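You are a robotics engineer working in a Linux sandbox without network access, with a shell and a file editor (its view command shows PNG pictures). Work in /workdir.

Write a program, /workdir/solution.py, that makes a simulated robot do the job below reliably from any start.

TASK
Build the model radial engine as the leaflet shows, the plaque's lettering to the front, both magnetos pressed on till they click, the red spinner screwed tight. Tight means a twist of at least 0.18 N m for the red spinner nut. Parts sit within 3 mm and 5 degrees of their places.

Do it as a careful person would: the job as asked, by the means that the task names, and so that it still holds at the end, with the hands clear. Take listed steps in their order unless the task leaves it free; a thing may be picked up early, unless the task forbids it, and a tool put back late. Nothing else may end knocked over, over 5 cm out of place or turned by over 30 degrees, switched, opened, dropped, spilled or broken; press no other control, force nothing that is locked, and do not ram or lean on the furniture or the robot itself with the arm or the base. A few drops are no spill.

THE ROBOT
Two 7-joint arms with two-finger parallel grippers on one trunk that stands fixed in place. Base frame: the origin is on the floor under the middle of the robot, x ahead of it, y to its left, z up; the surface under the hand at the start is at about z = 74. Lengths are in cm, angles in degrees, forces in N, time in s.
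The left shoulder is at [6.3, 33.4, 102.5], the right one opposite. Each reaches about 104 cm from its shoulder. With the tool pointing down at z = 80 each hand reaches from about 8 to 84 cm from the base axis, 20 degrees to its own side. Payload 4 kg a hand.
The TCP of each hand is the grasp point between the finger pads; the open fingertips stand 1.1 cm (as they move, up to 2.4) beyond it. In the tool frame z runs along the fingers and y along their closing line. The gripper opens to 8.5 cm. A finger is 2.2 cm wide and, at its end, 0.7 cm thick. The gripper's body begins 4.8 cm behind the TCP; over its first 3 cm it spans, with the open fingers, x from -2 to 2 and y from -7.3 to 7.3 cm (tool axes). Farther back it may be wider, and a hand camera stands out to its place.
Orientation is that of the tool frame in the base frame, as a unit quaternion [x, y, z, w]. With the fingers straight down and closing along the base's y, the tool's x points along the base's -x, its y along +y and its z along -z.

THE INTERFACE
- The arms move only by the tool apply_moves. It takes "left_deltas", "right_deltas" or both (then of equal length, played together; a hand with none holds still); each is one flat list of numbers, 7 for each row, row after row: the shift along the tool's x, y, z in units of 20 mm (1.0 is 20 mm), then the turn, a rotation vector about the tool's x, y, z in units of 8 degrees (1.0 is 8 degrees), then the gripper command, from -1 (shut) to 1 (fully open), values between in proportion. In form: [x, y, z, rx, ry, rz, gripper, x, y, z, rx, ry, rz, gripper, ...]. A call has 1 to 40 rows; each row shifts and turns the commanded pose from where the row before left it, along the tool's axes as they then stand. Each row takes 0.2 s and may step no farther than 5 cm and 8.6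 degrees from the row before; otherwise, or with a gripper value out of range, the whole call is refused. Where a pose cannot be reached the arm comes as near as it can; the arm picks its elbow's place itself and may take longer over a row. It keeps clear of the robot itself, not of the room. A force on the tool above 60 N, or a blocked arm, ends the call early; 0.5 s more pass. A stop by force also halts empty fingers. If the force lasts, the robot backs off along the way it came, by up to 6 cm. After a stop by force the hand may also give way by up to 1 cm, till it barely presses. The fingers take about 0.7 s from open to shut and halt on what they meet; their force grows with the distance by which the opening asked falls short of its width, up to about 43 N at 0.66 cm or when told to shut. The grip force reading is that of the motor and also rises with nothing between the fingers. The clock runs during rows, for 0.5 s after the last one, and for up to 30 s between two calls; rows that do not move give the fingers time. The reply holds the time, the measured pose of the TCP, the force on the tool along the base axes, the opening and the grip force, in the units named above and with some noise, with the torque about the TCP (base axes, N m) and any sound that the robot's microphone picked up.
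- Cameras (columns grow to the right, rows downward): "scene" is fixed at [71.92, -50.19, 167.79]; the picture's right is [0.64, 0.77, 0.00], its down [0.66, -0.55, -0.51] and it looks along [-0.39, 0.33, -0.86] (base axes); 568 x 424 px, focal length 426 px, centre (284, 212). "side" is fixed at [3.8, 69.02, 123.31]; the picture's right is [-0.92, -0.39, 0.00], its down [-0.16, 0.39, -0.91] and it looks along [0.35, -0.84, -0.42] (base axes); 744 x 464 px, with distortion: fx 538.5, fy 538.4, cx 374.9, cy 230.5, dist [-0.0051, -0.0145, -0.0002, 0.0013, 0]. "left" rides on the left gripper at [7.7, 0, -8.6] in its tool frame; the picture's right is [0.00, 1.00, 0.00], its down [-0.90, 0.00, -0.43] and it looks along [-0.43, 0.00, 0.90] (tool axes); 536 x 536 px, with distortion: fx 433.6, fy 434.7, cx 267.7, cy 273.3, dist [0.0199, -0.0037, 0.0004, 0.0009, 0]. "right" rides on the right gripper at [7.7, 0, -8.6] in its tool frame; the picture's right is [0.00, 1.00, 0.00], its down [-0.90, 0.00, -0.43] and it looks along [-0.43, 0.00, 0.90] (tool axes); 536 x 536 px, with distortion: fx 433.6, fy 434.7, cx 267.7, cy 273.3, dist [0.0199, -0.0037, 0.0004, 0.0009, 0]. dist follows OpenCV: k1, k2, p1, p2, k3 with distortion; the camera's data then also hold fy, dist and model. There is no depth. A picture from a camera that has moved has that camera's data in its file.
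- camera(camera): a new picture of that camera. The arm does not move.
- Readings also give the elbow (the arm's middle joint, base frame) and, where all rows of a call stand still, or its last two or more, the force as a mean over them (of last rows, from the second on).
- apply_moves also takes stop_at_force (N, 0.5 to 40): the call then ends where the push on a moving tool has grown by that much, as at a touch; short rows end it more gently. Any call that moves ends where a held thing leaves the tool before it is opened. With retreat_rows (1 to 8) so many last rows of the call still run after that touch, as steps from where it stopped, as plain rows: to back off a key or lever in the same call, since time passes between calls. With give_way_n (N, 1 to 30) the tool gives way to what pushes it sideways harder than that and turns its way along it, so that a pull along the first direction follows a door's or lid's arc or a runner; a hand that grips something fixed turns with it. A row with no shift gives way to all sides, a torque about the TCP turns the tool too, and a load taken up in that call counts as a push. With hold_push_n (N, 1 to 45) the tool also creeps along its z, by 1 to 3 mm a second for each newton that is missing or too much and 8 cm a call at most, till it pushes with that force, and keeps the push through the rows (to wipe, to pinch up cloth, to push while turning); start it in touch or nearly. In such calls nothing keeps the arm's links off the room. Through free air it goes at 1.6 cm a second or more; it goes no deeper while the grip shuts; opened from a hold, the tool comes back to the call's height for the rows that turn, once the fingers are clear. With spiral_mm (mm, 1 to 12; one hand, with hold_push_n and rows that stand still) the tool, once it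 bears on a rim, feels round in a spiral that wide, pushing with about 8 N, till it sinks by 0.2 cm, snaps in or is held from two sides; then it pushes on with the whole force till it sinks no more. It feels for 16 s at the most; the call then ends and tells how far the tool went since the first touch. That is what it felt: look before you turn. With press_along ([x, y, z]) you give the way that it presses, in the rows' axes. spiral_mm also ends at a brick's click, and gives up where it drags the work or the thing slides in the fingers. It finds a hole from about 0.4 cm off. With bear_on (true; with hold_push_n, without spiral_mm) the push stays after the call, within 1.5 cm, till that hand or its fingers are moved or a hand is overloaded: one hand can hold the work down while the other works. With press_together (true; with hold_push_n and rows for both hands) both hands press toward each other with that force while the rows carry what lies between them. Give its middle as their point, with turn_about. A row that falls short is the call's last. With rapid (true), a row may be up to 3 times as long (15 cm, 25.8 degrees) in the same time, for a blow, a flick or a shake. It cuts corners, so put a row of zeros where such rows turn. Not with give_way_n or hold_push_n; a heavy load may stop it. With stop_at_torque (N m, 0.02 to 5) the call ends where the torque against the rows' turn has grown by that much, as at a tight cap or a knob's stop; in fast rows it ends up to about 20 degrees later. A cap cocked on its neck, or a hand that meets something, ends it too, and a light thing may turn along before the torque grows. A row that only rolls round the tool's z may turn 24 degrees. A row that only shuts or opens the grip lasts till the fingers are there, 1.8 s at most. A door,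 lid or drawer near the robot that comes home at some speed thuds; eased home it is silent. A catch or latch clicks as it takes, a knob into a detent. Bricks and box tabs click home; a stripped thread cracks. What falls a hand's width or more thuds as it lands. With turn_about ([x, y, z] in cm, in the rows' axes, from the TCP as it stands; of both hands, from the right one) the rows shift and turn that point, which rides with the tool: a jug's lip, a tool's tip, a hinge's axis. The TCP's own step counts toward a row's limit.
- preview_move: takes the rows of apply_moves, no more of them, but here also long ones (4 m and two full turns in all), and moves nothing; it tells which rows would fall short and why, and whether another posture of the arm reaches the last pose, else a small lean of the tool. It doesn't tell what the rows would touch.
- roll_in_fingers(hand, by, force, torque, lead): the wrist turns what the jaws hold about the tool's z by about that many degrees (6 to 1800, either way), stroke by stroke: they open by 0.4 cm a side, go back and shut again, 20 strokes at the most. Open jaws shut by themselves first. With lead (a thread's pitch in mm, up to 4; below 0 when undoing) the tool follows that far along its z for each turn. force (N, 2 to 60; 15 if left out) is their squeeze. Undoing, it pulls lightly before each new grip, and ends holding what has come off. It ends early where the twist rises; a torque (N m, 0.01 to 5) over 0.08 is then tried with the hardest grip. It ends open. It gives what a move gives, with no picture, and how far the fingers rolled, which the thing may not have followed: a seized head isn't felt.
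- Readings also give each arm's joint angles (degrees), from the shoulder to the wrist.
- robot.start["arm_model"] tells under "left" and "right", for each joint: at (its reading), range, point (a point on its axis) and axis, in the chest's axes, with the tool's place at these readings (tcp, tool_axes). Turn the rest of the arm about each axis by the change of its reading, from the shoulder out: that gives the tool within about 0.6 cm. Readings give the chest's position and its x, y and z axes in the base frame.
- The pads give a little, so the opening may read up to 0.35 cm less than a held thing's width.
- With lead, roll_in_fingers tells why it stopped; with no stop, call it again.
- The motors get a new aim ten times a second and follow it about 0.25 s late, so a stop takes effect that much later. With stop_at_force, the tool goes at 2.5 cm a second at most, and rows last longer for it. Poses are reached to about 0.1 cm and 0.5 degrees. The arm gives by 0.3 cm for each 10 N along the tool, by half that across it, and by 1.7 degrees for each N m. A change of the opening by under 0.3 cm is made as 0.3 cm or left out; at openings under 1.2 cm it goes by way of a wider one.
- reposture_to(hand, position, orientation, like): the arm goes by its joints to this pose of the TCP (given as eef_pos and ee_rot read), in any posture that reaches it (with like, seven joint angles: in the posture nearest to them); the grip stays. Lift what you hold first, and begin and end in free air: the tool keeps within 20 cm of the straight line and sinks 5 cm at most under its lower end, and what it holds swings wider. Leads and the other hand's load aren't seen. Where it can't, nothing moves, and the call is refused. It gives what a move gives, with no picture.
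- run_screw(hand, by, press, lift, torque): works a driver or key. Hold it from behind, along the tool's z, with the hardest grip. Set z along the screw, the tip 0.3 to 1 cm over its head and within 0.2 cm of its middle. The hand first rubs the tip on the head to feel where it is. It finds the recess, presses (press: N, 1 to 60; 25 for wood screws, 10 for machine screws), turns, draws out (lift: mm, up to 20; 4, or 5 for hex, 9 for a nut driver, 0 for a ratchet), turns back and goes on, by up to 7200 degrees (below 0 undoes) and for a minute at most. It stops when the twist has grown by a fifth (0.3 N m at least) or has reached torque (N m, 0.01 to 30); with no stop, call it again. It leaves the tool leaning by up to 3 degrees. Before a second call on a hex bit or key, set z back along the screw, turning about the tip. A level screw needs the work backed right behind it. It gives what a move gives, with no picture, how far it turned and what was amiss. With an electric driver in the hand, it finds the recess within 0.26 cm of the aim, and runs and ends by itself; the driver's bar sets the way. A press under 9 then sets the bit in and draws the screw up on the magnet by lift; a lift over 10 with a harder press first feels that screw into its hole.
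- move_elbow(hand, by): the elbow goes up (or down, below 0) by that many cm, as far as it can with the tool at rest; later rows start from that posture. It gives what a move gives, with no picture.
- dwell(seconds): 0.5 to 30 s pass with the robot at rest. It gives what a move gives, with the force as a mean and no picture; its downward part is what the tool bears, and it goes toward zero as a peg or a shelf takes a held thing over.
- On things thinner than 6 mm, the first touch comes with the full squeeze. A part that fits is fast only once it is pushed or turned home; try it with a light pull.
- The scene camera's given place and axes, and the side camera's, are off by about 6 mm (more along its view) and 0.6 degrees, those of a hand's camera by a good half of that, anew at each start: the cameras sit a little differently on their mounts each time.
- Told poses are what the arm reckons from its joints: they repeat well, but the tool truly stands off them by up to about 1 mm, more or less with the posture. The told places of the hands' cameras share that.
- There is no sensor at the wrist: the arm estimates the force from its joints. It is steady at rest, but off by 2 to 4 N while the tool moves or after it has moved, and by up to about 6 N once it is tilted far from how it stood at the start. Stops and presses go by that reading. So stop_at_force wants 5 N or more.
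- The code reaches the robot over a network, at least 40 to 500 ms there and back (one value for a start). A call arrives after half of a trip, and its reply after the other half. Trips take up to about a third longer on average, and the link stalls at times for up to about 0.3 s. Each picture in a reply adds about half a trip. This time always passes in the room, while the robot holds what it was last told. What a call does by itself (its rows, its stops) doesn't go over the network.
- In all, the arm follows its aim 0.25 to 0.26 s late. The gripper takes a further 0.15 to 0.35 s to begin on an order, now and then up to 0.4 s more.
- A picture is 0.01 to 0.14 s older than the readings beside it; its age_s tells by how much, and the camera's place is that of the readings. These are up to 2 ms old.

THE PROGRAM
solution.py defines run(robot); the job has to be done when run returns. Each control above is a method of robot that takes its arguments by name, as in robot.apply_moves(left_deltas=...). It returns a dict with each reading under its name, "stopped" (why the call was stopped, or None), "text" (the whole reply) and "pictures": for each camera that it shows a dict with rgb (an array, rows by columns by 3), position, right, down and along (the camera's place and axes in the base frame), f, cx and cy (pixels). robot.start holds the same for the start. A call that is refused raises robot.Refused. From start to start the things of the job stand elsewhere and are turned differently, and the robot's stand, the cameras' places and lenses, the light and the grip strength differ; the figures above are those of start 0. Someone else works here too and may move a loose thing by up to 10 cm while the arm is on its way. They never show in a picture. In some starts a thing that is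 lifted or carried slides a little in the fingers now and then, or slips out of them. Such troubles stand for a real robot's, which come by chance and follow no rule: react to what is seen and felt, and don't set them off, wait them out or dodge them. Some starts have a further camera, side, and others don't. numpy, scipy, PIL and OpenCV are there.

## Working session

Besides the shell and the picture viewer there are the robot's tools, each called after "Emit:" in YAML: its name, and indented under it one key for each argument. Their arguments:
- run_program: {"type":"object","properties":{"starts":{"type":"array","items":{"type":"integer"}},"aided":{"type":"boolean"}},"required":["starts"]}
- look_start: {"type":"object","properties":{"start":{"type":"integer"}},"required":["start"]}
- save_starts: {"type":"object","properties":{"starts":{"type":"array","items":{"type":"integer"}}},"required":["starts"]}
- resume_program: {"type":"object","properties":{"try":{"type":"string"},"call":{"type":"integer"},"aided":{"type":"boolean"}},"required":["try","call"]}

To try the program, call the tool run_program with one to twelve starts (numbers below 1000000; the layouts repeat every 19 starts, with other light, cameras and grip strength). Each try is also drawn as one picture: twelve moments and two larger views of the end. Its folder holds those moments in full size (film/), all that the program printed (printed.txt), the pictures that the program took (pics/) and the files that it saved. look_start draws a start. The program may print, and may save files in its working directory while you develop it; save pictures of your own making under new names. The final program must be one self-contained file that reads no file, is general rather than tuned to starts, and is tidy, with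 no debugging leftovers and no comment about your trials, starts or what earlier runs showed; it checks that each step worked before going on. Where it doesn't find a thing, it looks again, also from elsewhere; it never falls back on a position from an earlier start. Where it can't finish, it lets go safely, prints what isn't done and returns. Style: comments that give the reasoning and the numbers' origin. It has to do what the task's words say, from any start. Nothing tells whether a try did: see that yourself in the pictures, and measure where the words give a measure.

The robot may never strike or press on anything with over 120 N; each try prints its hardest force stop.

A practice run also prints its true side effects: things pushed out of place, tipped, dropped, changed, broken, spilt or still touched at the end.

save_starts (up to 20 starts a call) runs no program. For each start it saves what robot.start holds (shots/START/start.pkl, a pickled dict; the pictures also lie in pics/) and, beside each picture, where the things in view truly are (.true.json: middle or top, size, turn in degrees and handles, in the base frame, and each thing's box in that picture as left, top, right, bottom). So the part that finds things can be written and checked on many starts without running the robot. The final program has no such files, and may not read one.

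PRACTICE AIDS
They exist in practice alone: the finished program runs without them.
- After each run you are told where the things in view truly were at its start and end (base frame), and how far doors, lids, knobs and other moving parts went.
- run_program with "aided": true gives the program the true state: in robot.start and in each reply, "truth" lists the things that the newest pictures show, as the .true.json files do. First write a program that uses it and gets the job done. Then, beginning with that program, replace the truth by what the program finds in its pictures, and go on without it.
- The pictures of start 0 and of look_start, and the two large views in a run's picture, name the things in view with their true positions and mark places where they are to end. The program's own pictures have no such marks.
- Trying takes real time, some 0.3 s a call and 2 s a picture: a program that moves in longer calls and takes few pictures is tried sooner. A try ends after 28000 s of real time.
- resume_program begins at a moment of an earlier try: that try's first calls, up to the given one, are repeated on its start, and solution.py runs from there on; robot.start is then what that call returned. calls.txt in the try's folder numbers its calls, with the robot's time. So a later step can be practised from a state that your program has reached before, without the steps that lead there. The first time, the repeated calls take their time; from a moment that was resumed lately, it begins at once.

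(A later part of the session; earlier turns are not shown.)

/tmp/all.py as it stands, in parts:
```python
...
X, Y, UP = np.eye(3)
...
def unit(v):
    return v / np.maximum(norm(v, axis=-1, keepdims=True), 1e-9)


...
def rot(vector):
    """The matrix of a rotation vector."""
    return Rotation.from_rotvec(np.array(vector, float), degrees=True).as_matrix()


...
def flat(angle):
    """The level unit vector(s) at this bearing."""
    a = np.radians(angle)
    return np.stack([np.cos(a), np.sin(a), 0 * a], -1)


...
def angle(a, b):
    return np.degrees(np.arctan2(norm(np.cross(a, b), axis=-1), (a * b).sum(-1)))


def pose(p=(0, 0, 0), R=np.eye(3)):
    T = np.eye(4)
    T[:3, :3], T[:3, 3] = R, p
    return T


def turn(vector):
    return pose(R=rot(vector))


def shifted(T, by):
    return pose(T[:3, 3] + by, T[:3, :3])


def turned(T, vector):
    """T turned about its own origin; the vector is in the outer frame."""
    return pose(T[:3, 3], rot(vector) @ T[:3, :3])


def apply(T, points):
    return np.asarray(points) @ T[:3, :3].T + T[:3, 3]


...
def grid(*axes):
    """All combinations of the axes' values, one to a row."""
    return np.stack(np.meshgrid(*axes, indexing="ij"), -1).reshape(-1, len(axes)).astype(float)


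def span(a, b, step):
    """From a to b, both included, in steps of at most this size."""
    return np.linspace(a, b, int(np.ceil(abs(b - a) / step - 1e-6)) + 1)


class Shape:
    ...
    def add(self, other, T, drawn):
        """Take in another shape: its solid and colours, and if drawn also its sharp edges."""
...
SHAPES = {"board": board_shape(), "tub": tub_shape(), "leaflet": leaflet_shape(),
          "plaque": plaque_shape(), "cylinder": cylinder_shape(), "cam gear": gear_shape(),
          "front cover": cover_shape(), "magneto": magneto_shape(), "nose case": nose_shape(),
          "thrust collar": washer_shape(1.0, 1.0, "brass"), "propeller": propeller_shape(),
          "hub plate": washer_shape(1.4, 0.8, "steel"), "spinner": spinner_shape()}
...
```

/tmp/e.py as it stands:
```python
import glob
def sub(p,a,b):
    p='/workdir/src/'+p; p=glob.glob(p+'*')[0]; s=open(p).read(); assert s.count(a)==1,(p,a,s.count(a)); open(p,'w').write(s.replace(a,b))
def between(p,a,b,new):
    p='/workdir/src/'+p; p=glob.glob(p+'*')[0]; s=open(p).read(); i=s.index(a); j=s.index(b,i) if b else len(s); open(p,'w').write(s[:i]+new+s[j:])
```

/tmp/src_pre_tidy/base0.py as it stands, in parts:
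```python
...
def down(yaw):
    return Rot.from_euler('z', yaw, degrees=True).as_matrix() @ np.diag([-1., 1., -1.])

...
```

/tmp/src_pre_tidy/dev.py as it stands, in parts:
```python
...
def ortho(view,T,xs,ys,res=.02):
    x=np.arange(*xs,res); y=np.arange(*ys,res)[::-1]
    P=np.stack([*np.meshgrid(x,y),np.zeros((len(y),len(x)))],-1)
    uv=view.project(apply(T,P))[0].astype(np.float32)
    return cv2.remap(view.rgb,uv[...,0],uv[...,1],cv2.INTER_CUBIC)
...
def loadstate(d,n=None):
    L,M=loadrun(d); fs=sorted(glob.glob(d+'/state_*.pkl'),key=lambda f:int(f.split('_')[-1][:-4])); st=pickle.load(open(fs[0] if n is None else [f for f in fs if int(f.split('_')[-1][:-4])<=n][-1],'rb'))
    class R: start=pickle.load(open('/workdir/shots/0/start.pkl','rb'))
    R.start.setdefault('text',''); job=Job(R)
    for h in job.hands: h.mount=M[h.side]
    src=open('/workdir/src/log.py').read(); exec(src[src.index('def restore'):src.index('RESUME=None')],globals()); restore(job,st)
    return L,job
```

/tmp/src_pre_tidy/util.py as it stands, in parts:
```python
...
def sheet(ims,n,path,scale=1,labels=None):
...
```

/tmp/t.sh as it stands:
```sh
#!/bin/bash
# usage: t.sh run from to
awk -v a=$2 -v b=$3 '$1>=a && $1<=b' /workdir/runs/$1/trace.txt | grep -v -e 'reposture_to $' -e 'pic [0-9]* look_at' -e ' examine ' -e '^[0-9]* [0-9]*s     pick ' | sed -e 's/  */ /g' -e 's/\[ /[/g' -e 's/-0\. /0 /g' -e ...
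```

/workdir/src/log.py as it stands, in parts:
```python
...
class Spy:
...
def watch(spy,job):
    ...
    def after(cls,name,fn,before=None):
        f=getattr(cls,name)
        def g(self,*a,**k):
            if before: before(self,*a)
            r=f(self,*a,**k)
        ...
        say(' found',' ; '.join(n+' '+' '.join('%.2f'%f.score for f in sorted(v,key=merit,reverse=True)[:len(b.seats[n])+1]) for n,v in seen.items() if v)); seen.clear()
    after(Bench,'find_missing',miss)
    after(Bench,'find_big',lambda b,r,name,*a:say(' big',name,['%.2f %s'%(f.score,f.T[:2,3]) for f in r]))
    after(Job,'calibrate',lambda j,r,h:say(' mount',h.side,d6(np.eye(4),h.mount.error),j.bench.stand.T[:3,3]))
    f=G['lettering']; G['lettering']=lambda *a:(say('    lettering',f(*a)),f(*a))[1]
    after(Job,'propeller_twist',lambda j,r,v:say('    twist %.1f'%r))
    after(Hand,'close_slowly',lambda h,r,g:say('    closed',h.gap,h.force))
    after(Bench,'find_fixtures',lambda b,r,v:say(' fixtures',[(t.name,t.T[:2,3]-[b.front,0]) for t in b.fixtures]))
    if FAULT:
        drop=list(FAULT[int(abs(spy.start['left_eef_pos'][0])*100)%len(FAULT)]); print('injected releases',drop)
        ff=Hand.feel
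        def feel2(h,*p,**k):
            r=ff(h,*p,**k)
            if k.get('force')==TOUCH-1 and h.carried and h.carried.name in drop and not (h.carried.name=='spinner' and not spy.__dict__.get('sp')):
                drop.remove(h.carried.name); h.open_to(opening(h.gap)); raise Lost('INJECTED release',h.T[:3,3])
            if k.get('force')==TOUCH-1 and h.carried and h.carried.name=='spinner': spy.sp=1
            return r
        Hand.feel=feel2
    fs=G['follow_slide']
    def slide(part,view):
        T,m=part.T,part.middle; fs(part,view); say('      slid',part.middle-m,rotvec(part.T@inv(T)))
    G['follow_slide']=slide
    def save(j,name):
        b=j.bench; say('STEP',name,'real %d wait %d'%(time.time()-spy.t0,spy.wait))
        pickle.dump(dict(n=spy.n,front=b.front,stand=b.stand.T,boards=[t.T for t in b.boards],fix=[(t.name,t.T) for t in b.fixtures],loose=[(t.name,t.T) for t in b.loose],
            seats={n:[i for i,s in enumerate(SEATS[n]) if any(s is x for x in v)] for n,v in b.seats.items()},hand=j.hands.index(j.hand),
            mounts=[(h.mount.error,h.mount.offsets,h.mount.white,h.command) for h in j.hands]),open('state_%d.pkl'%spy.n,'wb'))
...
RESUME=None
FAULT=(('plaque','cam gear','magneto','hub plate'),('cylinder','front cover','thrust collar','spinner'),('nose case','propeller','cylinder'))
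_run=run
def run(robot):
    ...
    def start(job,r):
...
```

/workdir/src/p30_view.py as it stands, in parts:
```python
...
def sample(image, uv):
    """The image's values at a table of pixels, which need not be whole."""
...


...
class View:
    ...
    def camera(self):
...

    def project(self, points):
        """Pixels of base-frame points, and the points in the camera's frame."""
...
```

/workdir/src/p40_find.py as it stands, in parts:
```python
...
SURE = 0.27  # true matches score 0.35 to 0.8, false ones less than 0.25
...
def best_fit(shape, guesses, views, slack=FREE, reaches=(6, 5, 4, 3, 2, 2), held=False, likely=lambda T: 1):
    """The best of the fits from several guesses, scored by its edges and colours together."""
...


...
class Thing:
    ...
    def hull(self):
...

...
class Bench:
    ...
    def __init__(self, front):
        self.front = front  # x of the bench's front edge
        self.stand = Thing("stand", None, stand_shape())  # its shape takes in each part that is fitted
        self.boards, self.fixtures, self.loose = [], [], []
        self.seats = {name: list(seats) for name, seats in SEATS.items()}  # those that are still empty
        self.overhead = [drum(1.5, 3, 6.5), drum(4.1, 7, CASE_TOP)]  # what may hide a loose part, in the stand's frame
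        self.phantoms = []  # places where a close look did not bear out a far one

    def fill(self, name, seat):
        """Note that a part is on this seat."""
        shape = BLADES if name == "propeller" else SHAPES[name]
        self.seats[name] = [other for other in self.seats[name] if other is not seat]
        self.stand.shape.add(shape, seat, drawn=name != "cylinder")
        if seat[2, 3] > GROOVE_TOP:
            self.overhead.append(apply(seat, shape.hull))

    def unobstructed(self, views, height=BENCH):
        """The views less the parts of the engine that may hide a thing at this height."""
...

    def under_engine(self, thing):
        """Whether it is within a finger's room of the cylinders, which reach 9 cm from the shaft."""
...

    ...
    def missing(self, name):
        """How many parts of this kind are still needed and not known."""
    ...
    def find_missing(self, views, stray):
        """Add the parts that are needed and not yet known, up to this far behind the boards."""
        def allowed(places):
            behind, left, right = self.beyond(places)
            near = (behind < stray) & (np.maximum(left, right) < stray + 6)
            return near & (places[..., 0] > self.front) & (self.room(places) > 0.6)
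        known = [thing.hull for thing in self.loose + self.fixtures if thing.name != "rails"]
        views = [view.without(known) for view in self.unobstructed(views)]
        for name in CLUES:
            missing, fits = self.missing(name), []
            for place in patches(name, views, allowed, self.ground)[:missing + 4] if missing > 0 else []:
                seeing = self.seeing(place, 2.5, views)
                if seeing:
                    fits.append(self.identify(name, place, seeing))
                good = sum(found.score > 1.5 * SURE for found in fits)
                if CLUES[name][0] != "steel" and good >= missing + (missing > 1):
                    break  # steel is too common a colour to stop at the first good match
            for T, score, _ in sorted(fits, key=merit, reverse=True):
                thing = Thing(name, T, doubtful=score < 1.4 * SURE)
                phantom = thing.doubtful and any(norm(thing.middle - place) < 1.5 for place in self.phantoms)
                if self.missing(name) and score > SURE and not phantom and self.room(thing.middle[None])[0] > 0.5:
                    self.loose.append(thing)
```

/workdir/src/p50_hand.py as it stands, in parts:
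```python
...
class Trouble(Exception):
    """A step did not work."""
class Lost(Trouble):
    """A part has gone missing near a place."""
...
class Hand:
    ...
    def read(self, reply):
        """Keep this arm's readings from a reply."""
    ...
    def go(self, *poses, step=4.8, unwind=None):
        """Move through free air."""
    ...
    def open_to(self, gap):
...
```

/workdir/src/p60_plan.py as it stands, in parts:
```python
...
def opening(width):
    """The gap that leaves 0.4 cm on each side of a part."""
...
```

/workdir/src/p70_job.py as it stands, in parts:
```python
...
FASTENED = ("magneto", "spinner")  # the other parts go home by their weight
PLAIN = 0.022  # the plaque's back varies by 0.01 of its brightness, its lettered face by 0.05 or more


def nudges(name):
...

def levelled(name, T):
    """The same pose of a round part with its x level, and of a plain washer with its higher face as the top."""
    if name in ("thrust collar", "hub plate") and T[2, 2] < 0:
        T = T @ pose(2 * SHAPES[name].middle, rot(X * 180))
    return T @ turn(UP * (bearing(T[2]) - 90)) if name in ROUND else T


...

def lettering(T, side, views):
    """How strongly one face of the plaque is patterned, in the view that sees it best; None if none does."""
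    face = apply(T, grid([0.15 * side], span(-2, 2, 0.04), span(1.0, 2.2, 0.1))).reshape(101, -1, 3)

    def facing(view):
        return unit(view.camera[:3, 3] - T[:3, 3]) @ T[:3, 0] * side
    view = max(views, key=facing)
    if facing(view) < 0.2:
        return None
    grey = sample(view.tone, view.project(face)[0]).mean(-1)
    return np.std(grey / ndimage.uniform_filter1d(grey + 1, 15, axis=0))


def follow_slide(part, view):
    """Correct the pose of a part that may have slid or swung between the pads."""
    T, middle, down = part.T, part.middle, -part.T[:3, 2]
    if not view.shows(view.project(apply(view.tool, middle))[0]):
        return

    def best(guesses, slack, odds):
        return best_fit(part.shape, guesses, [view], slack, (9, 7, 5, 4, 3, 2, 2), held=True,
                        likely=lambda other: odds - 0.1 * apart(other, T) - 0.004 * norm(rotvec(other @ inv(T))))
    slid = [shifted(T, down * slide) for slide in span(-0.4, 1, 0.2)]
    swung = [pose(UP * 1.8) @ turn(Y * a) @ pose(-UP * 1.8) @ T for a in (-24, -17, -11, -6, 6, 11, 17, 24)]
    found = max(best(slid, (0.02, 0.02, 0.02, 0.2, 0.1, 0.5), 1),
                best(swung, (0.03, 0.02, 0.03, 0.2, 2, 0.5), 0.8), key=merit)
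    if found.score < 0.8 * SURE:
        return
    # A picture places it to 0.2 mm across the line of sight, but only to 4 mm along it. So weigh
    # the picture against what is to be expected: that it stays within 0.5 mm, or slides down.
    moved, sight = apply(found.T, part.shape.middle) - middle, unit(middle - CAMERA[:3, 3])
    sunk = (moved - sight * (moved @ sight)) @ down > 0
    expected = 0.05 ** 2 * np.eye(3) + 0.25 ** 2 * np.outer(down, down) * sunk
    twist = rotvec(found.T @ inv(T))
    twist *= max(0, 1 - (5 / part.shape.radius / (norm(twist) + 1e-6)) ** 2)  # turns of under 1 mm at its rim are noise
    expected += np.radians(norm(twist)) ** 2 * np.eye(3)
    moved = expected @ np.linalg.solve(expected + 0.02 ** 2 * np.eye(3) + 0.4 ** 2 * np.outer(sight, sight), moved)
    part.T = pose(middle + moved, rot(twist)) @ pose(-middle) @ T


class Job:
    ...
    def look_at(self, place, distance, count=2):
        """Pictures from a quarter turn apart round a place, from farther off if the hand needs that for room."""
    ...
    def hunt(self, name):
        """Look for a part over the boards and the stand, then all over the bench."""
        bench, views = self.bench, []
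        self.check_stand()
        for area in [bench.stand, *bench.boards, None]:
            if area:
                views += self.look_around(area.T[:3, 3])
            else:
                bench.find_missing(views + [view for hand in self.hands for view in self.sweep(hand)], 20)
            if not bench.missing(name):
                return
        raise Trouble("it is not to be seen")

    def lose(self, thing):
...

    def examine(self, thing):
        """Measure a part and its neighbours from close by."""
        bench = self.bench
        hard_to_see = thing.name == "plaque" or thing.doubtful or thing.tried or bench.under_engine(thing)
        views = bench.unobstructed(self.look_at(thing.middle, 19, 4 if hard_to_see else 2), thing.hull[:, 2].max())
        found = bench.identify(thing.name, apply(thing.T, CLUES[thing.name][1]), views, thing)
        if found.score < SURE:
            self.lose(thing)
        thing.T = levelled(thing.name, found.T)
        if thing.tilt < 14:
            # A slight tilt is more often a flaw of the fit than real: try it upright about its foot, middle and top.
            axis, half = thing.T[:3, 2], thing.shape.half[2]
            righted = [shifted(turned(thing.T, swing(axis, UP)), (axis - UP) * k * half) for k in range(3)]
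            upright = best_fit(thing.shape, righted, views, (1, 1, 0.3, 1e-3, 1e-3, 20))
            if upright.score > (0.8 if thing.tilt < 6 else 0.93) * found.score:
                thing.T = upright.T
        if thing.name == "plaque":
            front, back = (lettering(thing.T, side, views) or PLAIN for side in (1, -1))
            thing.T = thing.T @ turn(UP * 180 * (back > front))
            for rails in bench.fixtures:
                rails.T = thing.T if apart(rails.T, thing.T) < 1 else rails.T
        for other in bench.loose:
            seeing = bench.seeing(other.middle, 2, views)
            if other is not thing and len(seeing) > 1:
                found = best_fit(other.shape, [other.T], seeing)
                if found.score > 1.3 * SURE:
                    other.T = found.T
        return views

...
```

View /workdir/v/a.png

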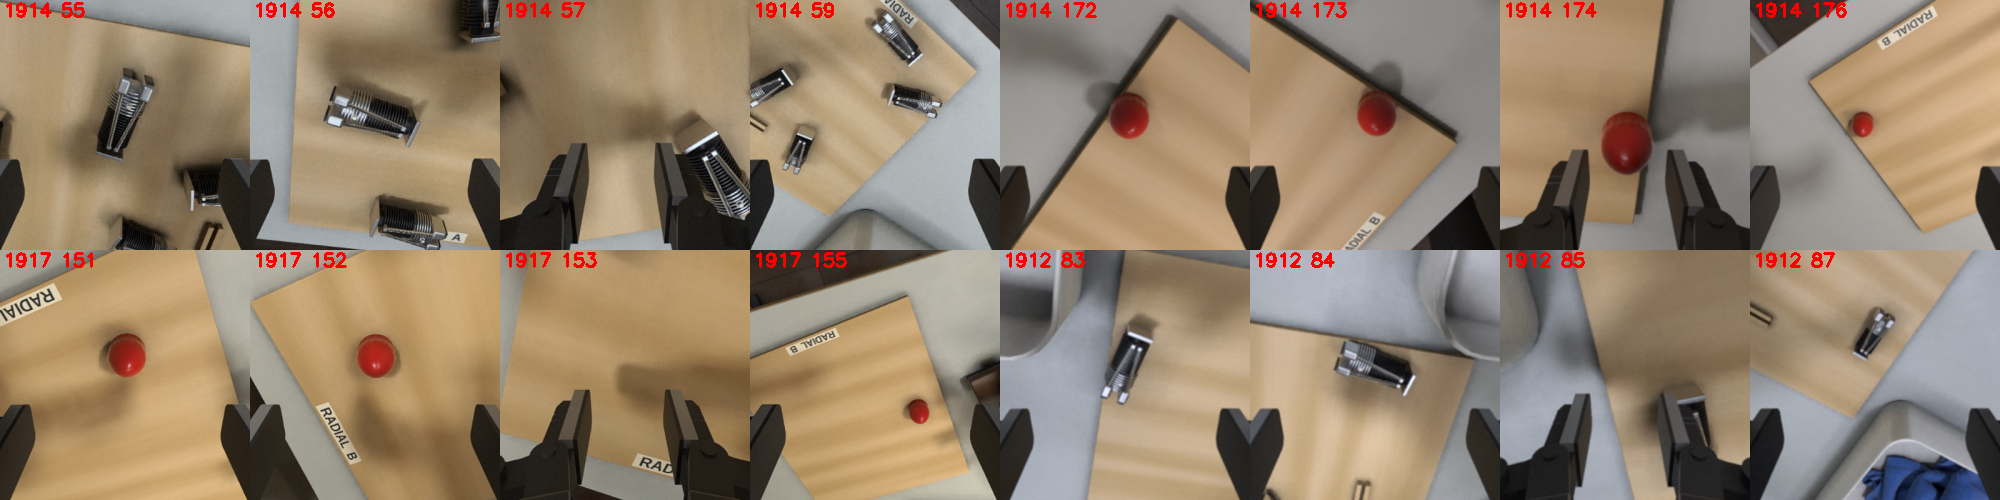

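```bash
cd /workdir; export OMP_NUM_THREADS=1; cat > /tmp/x.py <<'EOF'
exec(open('/tmp/e.py').read())
sub('p40','''bear out a far one
''','''bear out a far one
        self.least = SURE  # the score from which a far look earns a close one
''')
sub('p40','''        self.stand.shape.add(shape, seat, drawn=name != "cylinder")
''','''        self.least = SURE
        self.stand.shape.add(shape, seat, drawn=name != "cylinder")
''')
sub('p40','''if self.missing(name) and score > SURE and not''','''if self.missing(name) and score > self.least and not''')
between('p70','''        raise Trouble("it is not to be seen")
''','''    def examine''','''        bench.phantoms, bench.least = [], 0.75 * SURE  # next time, even a faint or once rejected match is looked at
        raise Trouble("it is not to be seen")

    def lose(self, thing):
        self.bench.loose.remove(thing)
        raise Lost("it is no longer where it was", thing.middle)

''')
sub('p70','''        if found.score < SURE:
            self.lose(thing)
''','''        if found.score < SURE:
            bench.phantoms.append(thing.middle)
            self.lose(thing)
''')
sub('p70','''        hard_to_see = thing.name == "plaque" or thing.doubtful or thing.tried or bench.under_engine(thing)
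        views = bench.unobstructed(self.look_at(thing.middle, 19, 4 if hard_to_see else 2), thing.hull[:, 2].max())
''','''        hard_to_see = thing.name == "plaque" or thing.tilt > 45 or bench.under_engine(thing)
        count = 4 if hard_to_see or thing.doubtful or thing.tried else 2
        views = bench.unobstructed(self.look_at(thing.middle, 19, count), thing.hull[:, 2].max())
''')
EOF
python3 /tmp/x.py; n=$(grep 'over the studs' runs/020_start73/trace.txt | cut -d' ' -f1); /tmp/t.sh 020_start73 $((n-48)) $((n+40)) 130 | grep -v -e 'pic ' -e 'stopped in'
```

```text
423 identify 0.69/639 [-0.02 0 0.03] tilt 0 h -0.04
423 plan front cover [44.41 -29.23 76.28] tilt 0 right c1.6 w7.2 lean 29>29 held [-0.58 0 2.06] seat [0. 0.]
428 feel pick False left [0.03 0.04 0 ] F [0.5 1.6 1. ] gap 8.0
434 best 0.23/284 [-0.37 0.02 0.48 0.04 0.07 -0.09]
434 best 0.35/303 [0.1 0.01 0.34 -0.42 30.62 1.01]
434 slid [-0.07 0.02 -0.04] [-0.19 6.38 1.02]
434 fitted 0.64/487 [-0.05 0.04 0 0 0 0.08]
437 best 0.48/301 [-0.17 -0.01 0.37 -0.21 0.01 0.16]
437 best 0.36/301 [0.09 -0.01 0.2 -0.27 23.74 0.18]
437 slid [-0.01 -0.01 0 ] [0 0 -0.]
437 fitted 0.60/684 [0 0 -0.01 0 0 -0.22]
438 feel lower False left [-0.05 0.03 0.03] F [0. 0.9 -0.2] gap 7.04
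439 feel lower True left [-0.09 0.01 0.88] F [-1. -0.2 -0.2] gap 7.04
441 best 0.45/300 [-0.16 0 0.37 -0.24 0.01 0.36]
441 best 0.36/300 [0.1 0 0.25 -0.25 24.88 0.29]
441 slid [0 0 -0.] [0 0 -0.]
441 fitted 0.63/682 [0. 0 0. 0 0 0.07]
442 feel lower False left [-0.04 -0.02 -0.06] F [0. 0.9 -0.1] gap 7.04
443 feel lower True left [-0.06 -0.03 0.88] F [0.1 1.2 -0.9] gap 7.04
445 best 0.47/301 [-0.16 0 0.37 -0.2 0.01 0.25]
445 best 0.35/301 [0.11 -0.01 0.25 -0.15 25.08 0.27]
445 slid [0 0 -0.] [0 0 -0.]
445 fitted 0.64/681 [0 0 0 0 0 0.02]
446 feel lower False left [-0.01 -0.02 -0.04] F [0. 2.1 -0.9] gap 7.04
447 feel lower True left [-0.01 -0.01 1. ] F [-1. 1.5 0.9] gap 7.04
449 best 0.46/300 [-0.16 0 0.37 -0.21 0.01 0.26]
449 best 0.36/300 [0.11 0 0.24 -0.21 24.8 0.18]
449 slid [0 0 0.] [0 0 -0.]
449 fitted 0.62/688 [0 0 0 0 0 -0.07]
450 feel lower False left [-0.06 0.03 -0.01] F [0.3 0.7 1. ] gap 7.04
451 feel lower False left [0.04 0.03 0.02] F [-0.1 2.2 -0.2] gap 7.04
452 feel came_to_rest True left [0.05 0.03 0.71] F [-0.4 2. -0.1] gap 7.04
453 feel came_to_rest True left [0.06 0.04 1.83] F [-1.9 0.1 -0.9] gap 7.04
455 feel came_to_rest True left [0.03 0.02 0.82] F [-0.5 0.3 0.3] gap 7.04
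456 feel came_to_rest True left [0.03 0.02 2.02] F [0. -0.3 0.2] gap 7.04
458 feel came_to_rest True left [0.08 0.04 0.9 ] F [-1.4 2.2 0.9] gap 7.04
459 feel came_to_rest True left [0.08 0.04 2.1 ] F [-1.1 2. 0.8] gap 7.04
461 feel came_to_rest True left [0.02 0 0.95] F [0.4 2.3 0.8] gap 7.04
462 feel came_to_rest True left [0.02 0 2.15] F [0.1 1.3 0.1] gap 7.04
464 feel came_to_rest True left [0.05 0.02 0.97] F [1.3 1.3 0.8] gap 7.04
465 feel came_to_rest True left [0.05 0.01 2.15] F [1.2 1.1 0.6] gap 7.04
467 feel came_to_rest True left [0.02 0.02 0.94] F [0.8 1.9 1.5] gap 7.04
468 feel came_to_rest True left [0.02 0.02 2.14] F [1.1 1.8 1.1] gap 7.04
470 feel came_to_rest True left [0.05 0.01 0.94] F [1.5 3.8 1.6] gap 7.04
471 feel came_to_rest True left [0.05 0 2.14] F [2.5 4.2 0.9] gap 7.04
471 PRINT front cover: it does not go over the studs
472 feel recover False left [-0.18 -0.13 -0.04] F [0.1 1.6 -2.4] gap 7.04
477 best 0.48/301 [-0.16 0 0.38 -0.12 -0.03 0.13]
477 best 0.39/301 [0.08 0.01 0.24 -0.15 23.94 0.13]
477 slid [0 0 0.01] [0 0 -0.]
478 feel set_down True left [0.03 -0.04 0.16] F [-0.2 1. 1.8] gap 7.04
483 fitted 0.65/484 [-0.01 0 0 0 0 0.2 ]
483 STEP front cover real 2643 wait 1902
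483 plan front cover [31.03 6.96 76.36] tilt 0 right c1.7 w7.2 lean 29>29 held [-0.58 0 2.06] seat [0. 0.]
488 identify 0.74/637 [-0.02 0.07 -0.13] tilt 0 h -0.08
488 plan front cover [31.01 7.03 76.24] tilt 0 right c1.7 w7.2 lean 29>29 held [-0.58 0 2.06] seat [0. 0.]
494 feel pick False left [0. 0.05 0.05] F [0.4 1.2 0.2] gap 8.05
499 best 0.47/283 [-0.02 0.03 0.24 0.04 -0.05 -0.11]
499 best 0.36/286 [0.1 0.01 0.35 0.02 24.36 -0.05]
499 slid [0. 0.03 0.11] [0. 0 -0.]
499 fitted 0.62/550 [0.04 0.02 0 0 0 0.01]
502 best 0.54/285 [-0.1 0 0.2 -0.04 -0.03 -0.2 ]
502 best 0.42/285 [0.14 0 0.2 -0.01 23.01 -0.25]
502 slid [-0.01 0 -0.01] [0. 0 -0.]
502 fitted 0.60/727 [0 0 -0.01 0 0 -0.11]
503 feel lower False left [0.12 0 -0.03] F [-0.5 -0.2 -0.3] gap 7.15
504 feel lower False left [0.04 0.05 0.08] F [1.6 -0.6 0.1] gap 7.15
505 feel came_to_rest False left [-0.01 0.08 0.04] F [1.8 -0.2 -1.4] gap 7.15
506 feel came_to_rest True left [-0.01 0.03 0.67] F [-0.3 2.3 0.3] gap 7.15
509 check_seated 0.46/233 [-0.08 0.05 0 0.22 0.32 0.1 ]
509 STEP magneto real 2779 wait 2030
509 plan magneto [36.46 -29.7 75.95] tilt 0 right c1.2 w1.8 lean -11>-11 held [0.25 0 3.11] seat [0. -2.57]
```

```bash
cd /workdir; export OMP_NUM_THREADS=1
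cat > /tmp/x.py <<'EOF'
exec(open('/workdir/src/dev.py').read())
ims=[]
for d in sorted(glob.glob('/workdir/runs/02[12]_*'))[:12]:
    L,job=loadstate(d); b=job.bench; t=[t for t in b.loose if t.name=='plaque'][0]
    vs=[l['view'] for l in L if 'examine' in l['tag']][:4] or [l['view'] for l in L[24:28]]
    f=best_fit(t.shape,[t.T],vs); T=f.T
    if (lettering(T,-1,vs) or PLAIN)>(lettering(T,1,vs) or PLAIN): T=T@turn(UP*180)
    v=max(vs,key=lambda v:unit(v.camera[:3,3]-T[:3,3])@T[:3,0])
    ims.append(ortho(v,T@pose([.15,0,0],np.c_[Y,UP,X]),(-3,3),(-.2,2.9),.016))
sheet(ims,4,'/workdir/v/a.png')
EOF
sed -n 83,89p src/dev.py | cut -c1-250; python3 /tmp/x.py
```

```text
def loadstate(d,n=None):
    L,M=loadrun(d); fs=sorted(glob.glob(d+'/state_*.pkl'),key=lambda f:int(f.split('_')[-1][:-4])); st=pickle.load(open(fs[0] if n is None else [f for f in fs if int(f.split('_')[-1][:-4])<=n][-1],'rb'))
    class R: start=pickle.load(open('/workdir/shots/0/start.pkl','rb'))
    R.start.setdefault('text',''); job=Job(R)
    for h in job.hands: h.mount=M[h.side]
    src=open('/workdir/src/log.py').read(); exec(src[src.index('def restore'):src.index('RESUME=None')],globals()); restore(job,st)
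    return L,job
```

View /workdir/v/a.png

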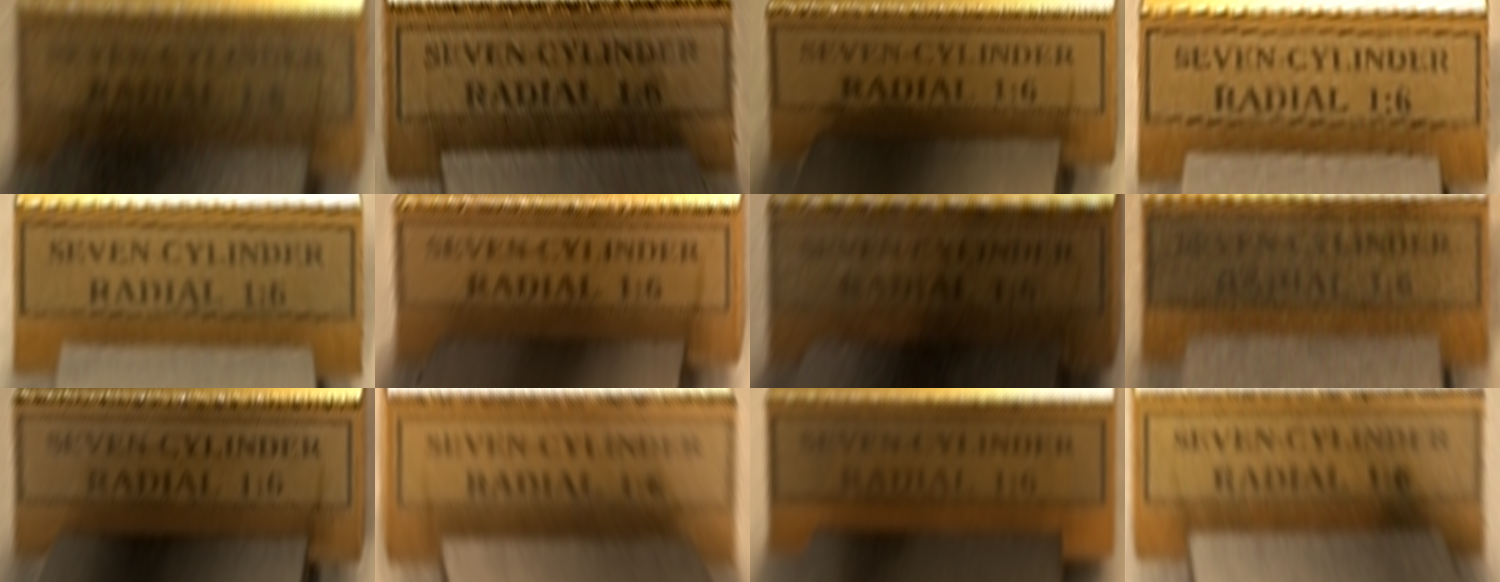

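```bash
cd /workdir; cat > /tmp/x.py <<'EOF'
exec(open('/tmp/e.py').read())
between('p70','def lettering(','def follow_slide','''def lettering(T, views, low):
    """How strongly the plaque's face is patterned from this height up; PLAIN if no view faces it."""
    face = apply(T, grid([0.15], span(-2, 2, 0.04), span(low, 2.2, 0.1))).reshape(101, -1, 3)

    def facing(view):
        return unit(view.camera[:3, 3] - T[:3, 3]) @ T[:3, 0]
    view = max(views, key=facing)
    if facing(view) < 0.2:
        return PLAIN
    grey = sample(view.tone, view.project(face)[0]).mean(-1)
    return np.std(grey / ndimage.uniform_filter1d(grey + 1, 15, axis=0))


def as_it_reads(T, views):
    """Of the poses that give the plaque this outline, the one that its lettering bears out."""
    T = max(T, T @ turn(UP * 180), key=lambda way: lettering(way, views, BOTH_LINES))
    if angle(T[:3, 2], UP) > 45:  # once it has fallen over, either long edge may be its top
        T = max(T, turned_over("plaque", T), key=lambda way: max(PLAIN, lettering(way, views, TOP_LINE)))
    return T


''')
sub('p70','''by 0.05 or more
''','''by 0.05 or more
BOTH_LINES, TOP_LINE = 1.0, 1.9  # the heights on the plaque at which its two lines of lettering begin
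''')
sub('p70','''def levelled(name, T):''','''def turned_over(name, T):
    """The pose at which a part fills the same room upside down."""
    return T @ pose(2 * SHAPES[name].middle, rot(X * 180))


def levelled(name, T):''')
sub('p70','''        T = T @ pose(2 * SHAPES[name].middle, rot(X * 180))
''','''        T = turned_over(name, T)
''')
between('p70','''            front, back = (lettering''','''            for rails in''','''            thing.T = as_it_reads(thing.T, views)
''')
between('log.py',"    if FAULT:","    fs=G['follow_slide']","""    if FAULT:
        drop=list(FAULT)
        def dropped(j,r,plan,views):
            h=j.hand
            if h.carried.name in drop:
                drop.remove(h.carried.name); k=int(abs(spy.start['left_eef_pos'][0])*100)
                h.go(turned(shifted(h.T,UP*(k%3)+flat(k*37.)*2),flat(k*53.)*6)); h.open_to(opening(h.gap)); raise Lost('INJECTED release',h.T[:3,3])
        after(Job,'pick',dropped)
    if ONLY:
        fo=Job.fit_one; Job.fit_one=lambda j,n:fo(j,n) if n in ONLY else None
""")
between('log.py',"FAULT=((","_run=run","FAULT=('plaque',)\nONLY=('plaque',)\n")
EOF
python3 /tmp/x.py; ./build.sh src/log.py; python3 -c "import solution"
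```

```text
(no output)
```

Emit:
run_program:
  starts: [1900,1904,1909,1911,1914,1918]
  aided: true

```text
start 1900: the program ran to its end; ended at 476 s after 186 calls; force stops 0; side effects: none; picture: runs/025_start1900/film.png
truly, at the start (base frame, cm): engine stand middle [37.4, -11.4, 83.9], turned 109.0 degrees; engine cylinder middle [29.0, 15.2, 76.3], turned -19.0 degrees; engine cylinder middle [25.9, 8.6, 76.2], turned -30.0 degrees; engine cylinder middle [26.8, 2.5, 76.2], turned -4.0 degrees; engine cylinder middle [38.0, 21.7, 76.3], turned 2.0 degrees; engine cylinder middle [44.3, 10.3, 76.3], turned -81.0 degrees; engine cylinder middle [40.8, 28.8, 75.3], turned 4.0 degrees; engine cylinder middle [38.8, 11.4, 76.3], turned 64.0 degrees; brass plaque middle [47.5, 9.0, 76.2], turned -88.0 degrees; cam gear middle [45.0, -36.8, 75.6], turned 177.0 degrees; front cover middle [44.5, -28.8, 76.3], turned -94.0 degrees; nose case middle [43.4, -45.0, 76.0], turned -94.0 degrees; thrust collar middle [37.2, -39.1, 75.4], turned -121.0 degrees; wooden propeller middle [52.0, -36.8, 75.6], turned -94.0 degrees; hub plate middle [34.7, -45.2, 75.3], turned -174.0 degrees; magneto middle [36.2, -26.6, 76.0], turned 73.0 degrees
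truly, at the end (base frame, cm): engine stand middle [37.4, -11.4, 83.9], turned 109.0 degrees; engine cylinder middle [29.0, 15.2, 76.3], turned -19.0 degrees; engine cylinder middle [25.9, 8.6, 76.2], turned -30.0 degrees; engine cylinder middle [26.8, 2.5, 76.2], turned -4.0 degrees; engine cylinder middle [38.0, 21.7, 76.3], turned 2.0 degrees; engine cylinder middle [44.3, 10.3, 76.3], turned -81.0 degrees; engine cylinder middle [40.8, 28.8, 75.3], turned 4.0 degrees; engine cylinder middle [38.8, 11.4, 76.3], turned 64.0 degrees; brass plaque middle [44.6, -9.0, 77.3], turned 109.0 degrees; cam gear middle [45.0, -36.8, 75.6], turned 177.0 degrees; front cover middle [44.5, -28.8, 76.3], turned -94.0 degrees; nose case middle [43.4, -45.0, 76.0], turned -94.0 degrees; thrust collar middle [37.2, -39.1, 75.4], turned -121.0 degrees; wooden propeller middle [52.0, -36.8, 75.6], turned -94.0 degrees; hub plate middle [34.7, -45.2, 75.3], turned -174.0 degrees; magneto middle [36.2, -26.6, 76.0], turned 73.0 degrees
85 plaque: INJECTED release
184 The engine is built.

start 1904: the program ran to its end; ended at 536 s after 204 calls; force stops 0; side effects: none; picture: runs/025_start1904/film.png
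truly, at the start (base frame, cm): engine stand middle [49.1, -11.3, 83.9], turned 106.0 degrees; engine cylinder middle [38.3, 11.1, 75.4], turned 92.0 degrees; engine cylinder middle [44.2, 3.1, 76.3], turned -22.0 degrees; engine cylinder middle [46.6, 21.4, 76.3], turned 140.0 degrees; engine cylinder middle [53.5, 23.4, 76.3], turned 98.0 degrees; engine cylinder middle [56.2, 9.5, 76.3], turned -125.0 degrees; engine cylinder middle [62.9, 18.3, 76.3], turned 177.0 degrees; engine cylinder middle [49.8, 11.0, 76.3], turned 96.0 degrees; brass plaque middle [62.6, 9.5, 76.2], turned -90.0 degrees; cam gear middle [55.7, -39.5, 75.6], turned 85.0 degrees; front cover middle [58.3, -29.5, 76.3], turned -90.0 degrees; nose case middle [59.3, -46.6, 76.0], turned 88.0 degrees; thrust collar middle [50.9, -39.5, 75.4], turned -93.0 degrees; wooden propeller middle [70.2, -47.4, 75.5], turned 121.0 degrees; hub plate middle [44.1, -27.1, 75.3], turned 105.0 degrees; magneto middle [50.6, -28.5, 76.0], turned -90.0 degrees
truly, at the end (base frame, cm): engine stand middle [49.1, -11.3, 83.9], turned 106.0 degrees; engine cylinder middle [38.3, 11.1, 75.4], turned 92.0 degrees; engine cylinder middle [44.2, 3.1, 76.3], turned -22.0 degrees; engine cylinder middle [46.6, 21.4, 76.3], turned 140.0 degrees; engine cylinder middle [53.5, 23.4, 76.3], turned 98.0 degrees; engine cylinder middle [56.2, 9.5, 76.3], turned -125.0 degrees; engine cylinder middle [62.9, 18.3, 76.3], turned 177.0 degrees; engine cylinder middle [49.8, 11.0, 76.3], turned 96.0 degrees; brass plaque middle [56.5, -9.2, 77.3], turned 106.0 degrees; cam gear middle [55.7, -39.5, 75.6], turned 85.0 degrees; front cover middle [58.3, -29.5, 76.3], turned -90.0 degrees; nose case middle [59.3, -46.6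, 76.0], turned 88.0 degrees; thrust collar middle [50.9, -39.5, 75.4], turned -93.0 degrees; wooden propeller middle [70.2, -47.4, 75.5], turned 121.0 degrees; hub plate middle [44.1, -27.1, 75.3], turned 105.0 degrees; magneto middle [50.6, -28.5, 76.0], turned -90.0 degrees
87 plaque: INJECTED release
203 The engine is built.

start 1909: the program ran to its end; ended at 328 s after 137 calls; force stops 0; side effects: none; picture: runs/025_start1909/film.png
truly, at the start (base frame, cm): engine stand middle [62.1, -3.5, 83.9], turned -88.0 degrees; engine cylinder middle [43.8, 24.7, 76.1], turned 23.0 degrees; engine cylinder middle [49.6, 15.8, 76.3], turned -25.0 degrees; engine cylinder middle [49.0, 8.6, 76.3], turned 31.0 degrees; engine cylinder middle [43.1, 34.1, 75.3], turned 32.0 degrees; engine cylinder middle [67.4, 29.2, 76.3], turned -47.0 degrees; engine cylinder middle [73.2, 10.0, 76.3], turned 114.0 degrees; engine cylinder middle [61.5, 7.9, 76.3], turned 35.0 degrees; brass plaque middle [67.6, 14.5, 76.2], turned -90.0 degrees; cam gear middle [67.5, -34.4, 75.6], turned 82.0 degrees; front cover middle [66.0, -25.6, 76.3], turned -91.0 degrees; nose case middle [65.8, -41.9, 76.0], turned -91.0 degrees; thrust collar middle [51.5, -28.7, 75.4], turned -123.0 degrees; wooden propeller middle [73.9, -33.3, 75.6], turned -91.0 degrees; hub plate middle [50.8, -18.6, 74.8], turned 136.0 degrees; magneto middle [58.4, -24.5, 76.0], turned -91.0 degrees
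truly, at the end (base frame, cm): engine stand middle [62.1, -3.5, 83.9], turned -88.0 degrees; engine cylinder middle [43.8, 24.7, 76.1], turned 23.0 degrees; engine cylinder middle [49.6, 15.8, 76.3], turned -25.0 degrees; engine cylinder middle [49.0, 8.6, 76.3], turned 31.0 degrees; engine cylinder middle [43.1, 34.1, 75.3], turned 32.0 degrees; engine cylinder middle [67.4, 29.2, 76.3], turned -47.0 degrees; engine cylinder middle [73.2, 10.0, 76.3], turned 114.0 degrees; engine cylinder middle [61.5, 7.9, 76.3], turned 35.0 degrees; brass plaque middle [54.6, -3.7, 77.3], turned -88.0 degrees; cam gear middle [67.5, -34.4, 75.6], turned 82.0 degrees; front cover middle [66.0, -25.6, 76.3], turned -91.0 degrees; nose case middle [65.8, -41.9, 76.0], turned -91.0 degrees; thrust collar middle [51.5, -28.7, 75.4], turned -123.0 degrees; wooden propeller middle [73.9, -33.3, 75.6], turned -91.0 degrees; hub plate middle [50.8, -18.6, 74.8], turned 136.0 degrees; magneto middle [58.4, -24.5, 76.0], turned -91.0 degrees
88 plaque: INJECTED release
136 The engine is built.

start 1911: the program ran to its end; ended at 366 s after 138 calls; force stops 0; side effects: none; picture: runs/025_start1911/film.png
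truly, at the start (base frame, cm): engine stand middle [48.0, 8.4, 83.9], turned -82.0 degrees; engine cylinder middle [43.7, 38.4, 76.3], turned -171.0 degrees; engine cylinder middle [41.5, 29.4, 76.3], turned -73.0 degrees; engine cylinder middle [42.9, 20.9, 76.1], turned 115.0 degrees; engine cylinder middle [50.5, 40.4, 76.3], turned 80.0 degrees; engine cylinder middle [56.3, 19.2, 75.4], turned -167.0 degrees; engine cylinder middle [49.9, 27.9, 76.3], turned 67.0 degrees; engine cylinder middle [57.2, 42.5, 76.3], turned 0.0 degrees; brass plaque middle [57.6, 29.5, 76.2], turned -90.0 degrees; cam gear middle [56.5, -15.8, 75.6], turned 123.0 degrees; front cover middle [55.6, -7.3, 76.3], turned 94.0 degrees; nose case middle [54.8, -26.2, 76.0], turned -93.0 degrees; thrust collar middle [36.2, -10.8, 75.0], turned -94.0 degrees; wooden propeller middle [66.1, -23.3, 75.6], turned -95.0 degrees; hub plate middle [43.0, -12.6, 75.3], turned -76.0 degrees; magneto middle [46.6, -8.1, 76.0], turned 135.0 degrees
truly, at the end (base frame, cm): engine stand middle [48.0, 8.4, 83.9], turned -82.0 degrees; engine cylinder middle [43.7, 38.4, 76.3], turned -171.0 degrees; engine cylinder middle [41.5, 29.4, 76.3], turned -73.0 degrees; engine cylinder middle [42.9, 20.9, 76.1], turned 115.0 degrees; engine cylinder middle [50.5, 40.4, 76.3], turned 80.0 degrees; engine cylinder middle [56.3, 19.2, 75.4], turned -167.0 degrees; engine cylinder middle [49.9, 27.9, 76.3], turned 67.0 degrees; engine cylinder middle [57.2, 42.5, 76.3], turned 0.0 degrees; brass plaque middle [40.5, 7.3, 77.3], turned -81.0 degrees; front cover middle [55.6, -7.3, 76.3], turned 94.0 degrees; nose case middle [54.8, -26.2, 76.0], turned -93.0 degrees; thrust collar middle [36.2, -10.8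, 75.0], turned -94.0 degrees; wooden propeller middle [66.1, -23.3, 75.6], turned -95.0 degrees; hub plate middle [43.0, -12.6, 75.3], turned -76.0 degrees; magneto middle [46.6, -8.1, 76.0], turned 135.0 degrees; magneto middle [47.7, -15.4, 76.0], turned -93.0 degrees
88 plaque: INJECTED release
137 The engine is built.

start 1914: the program ran to its end; ended at 481 s after 206 calls; force stops 0; side effects: none; picture: runs/025_start1914/film.png
truly, at the start (base frame, cm): engine stand middle [63.3, 0.7, 83.9], turned 93.0 degrees; engine cylinder middle [44.9, 23.5, 76.3], turned -108.0 degrees; engine cylinder middle [52.3, 13.2, 75.3], turned 2.0 degrees; engine cylinder middle [59.8, 24.5, 76.3], turned -22.0 degrees; engine cylinder middle [46.4, 32.3, 76.3], turned -97.0 degrees; engine cylinder middle [56.0, 36.8, 76.3], turned 80.0 degrees; engine cylinder middle [65.0, 31.9, 76.3], turned 14.0 degrees; engine cylinder middle [63.3, 17.7, 76.3], turned -137.0 degrees; brass plaque middle [66.0, 24.9, 76.2], turned -90.0 degrees; cam gear middle [65.6, -22.2, 75.6], turned -33.0 degrees; front cover middle [63.5, -13.2, 76.3], turned -18.0 degrees; nose case middle [63.3, -30.8, 76.0], turned -90.0 degrees; thrust collar middle [45.7, -30.6, 75.4], turned 115.0 degrees; wooden propeller middle [71.3, -22.0, 75.6], turned -90.0 degrees; hub plate middle [44.2, -11.0, 75.0], turned -100.0 degrees; magneto middle [55.6, -13.5, 76.0], turned -90.0 degrees
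truly, at the end (base frame, cm): engine stand middle [63.3, 0.7, 83.9], turned 93.0 degrees; engine cylinder middle [44.9, 23.5, 76.3], turned -108.0 degrees; engine cylinder middle [52.3, 13.2, 75.3], turned 2.0 degrees; engine cylinder middle [59.8, 24.5, 76.3], turned -22.0 degrees; engine cylinder middle [46.4, 32.3, 76.3], turned -97.0 degrees; engine cylinder middle [56.0, 36.8, 76.3], turned 80.0 degrees; engine cylinder middle [65.0, 31.9, 76.3], turned 14.0 degrees; engine cylinder middle [63.3, 17.7, 76.3], turned -137.0 degrees; brass plaque middle [61.4, 32.1, 76.2], turned 90.0 degrees; cam gear middle [65.6, -22.2, 75.6], turned -33.0 degrees; front cover middle [63.5, -13.2, 76.3], turned -18.0 degrees; nose case middle [63.3, -30.8, 76.0], turned -90.0 degrees; thrust collar middle [45.7, -30.6, 75.4], turned 115.0 degrees; wooden propeller middle [71.3, -22.0, 75.6], turned -90.0 degrees; hub plate middle [44.2, -11.0, 75.0], turned -100.0 degrees; magneto middle [55.6, -13.5, 76.0], turned -90.0 degrees
88 plaque: INJECTED release
150 plaque: it is not to be seen
203 plaque: it is not to be seen
203 Stopped: the plaque could not be fitted. Not fitted: 1 plaque, 7 cylinder, 1 cam gear, 1 front cover, 2 magneto, 1 nose case, 1 thrust collar, 1 propeller, 1 hub plate, 1 spinner.

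start 1918: the program ran to its end; ended at 1102 s after 387 calls; force stops 0; side effects: none; picture: runs/025_start1918/film.png
truly, at the start (base frame, cm): engine stand middle [46.3, -11.9, 83.9], turned -89.0 degrees; engine cylinder middle [34.7, 11.1, 76.3], turned 121.0 degrees; engine cylinder middle [45.1, 7.0, 76.3], turned 175.0 degrees; engine cylinder middle [34.6, 4.3, 76.3], turned -1.0 degrees; engine cylinder middle [44.9, 22.5, 76.3], turned -86.0 degrees; engine cylinder middle [38.5, 21.8, 76.3], turned -85.0 degrees; engine cylinder middle [47.3, 0.0, 76.2], turned 96.0 degrees; engine cylinder middle [52.1, 17.3, 76.3], turned -118.0 degrees; brass plaque middle [52.2, 8.1, 76.2], turned -91.0 degrees; cam gear middle [48.3, -38.5, 75.6], turned -90.0 degrees; front cover middle [48.3, -29.5, 76.3], turned -90.0 degrees; nose case middle [48.3, -45.8, 76.0], turned -90.0 degrees; thrust collar middle [37.0, -30.4, 75.4], turned 90.0 degrees; wooden propeller middle [56.3, -37.0, 75.6], turned -90.0 degrees; hub plate middle [36.9, -24.3, 75.3], turned 129.0 degrees; magneto middle [41.7, -27.1, 76.0], turned -125.0 degrees
truly, at the end (base frame, cm): engine stand middle [46.3, -11.9, 83.9], turned -89.0 degrees; engine cylinder middle [34.7, 11.1, 76.3], turned 121.0 degrees; engine cylinder middle [32.8, -5.0, 75.4], turned -120.0 degrees; engine cylinder middle [34.6, 4.3, 76.3], turned -1.0 degrees; engine cylinder middle [40.2, -44.1, 76.3], turned -90.0 degrees; engine cylinder middle [32.8, -15.5, 75.4], turned -150.0 degrees; engine cylinder middle [47.3, 0.0, 76.2], turned 96.0 degrees; engine cylinder middle [52.1, 17.3, 76.3], turned -118.0 degrees; brass plaque middle [38.6, -12.1, 77.3], turned 91.0 degrees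; cam gear middle [48.3, -38.5, 75.6], turned -90.0 degrees; front cover middle [48.3, -29.5, 76.3], turned -90.0 degrees; nose case middle [48.3, -45.8, 76.0], turned -90.0 degrees; thrust collar middle [37.0, -30.4, 75.4], turned 90.0 degrees; wooden propeller middle [56.3, -37.0, 75.6], turned -90.0 degrees; hub plate middle [36.9, -24.3, 75.3], turned 129.0 degrees; magneto middle [41.7, -27.1, 76.0], turned -125.0 degrees
86 plaque: INJECTED release
143 plaque: the fingers shut to 0.0 cm
188 plaque: the fingers shut to 0.0 cm
235 plaque: the fingers shut to 0.0 cm
257 plaque: the fingers shut to 0.0 cm
386 The engine is built.
```

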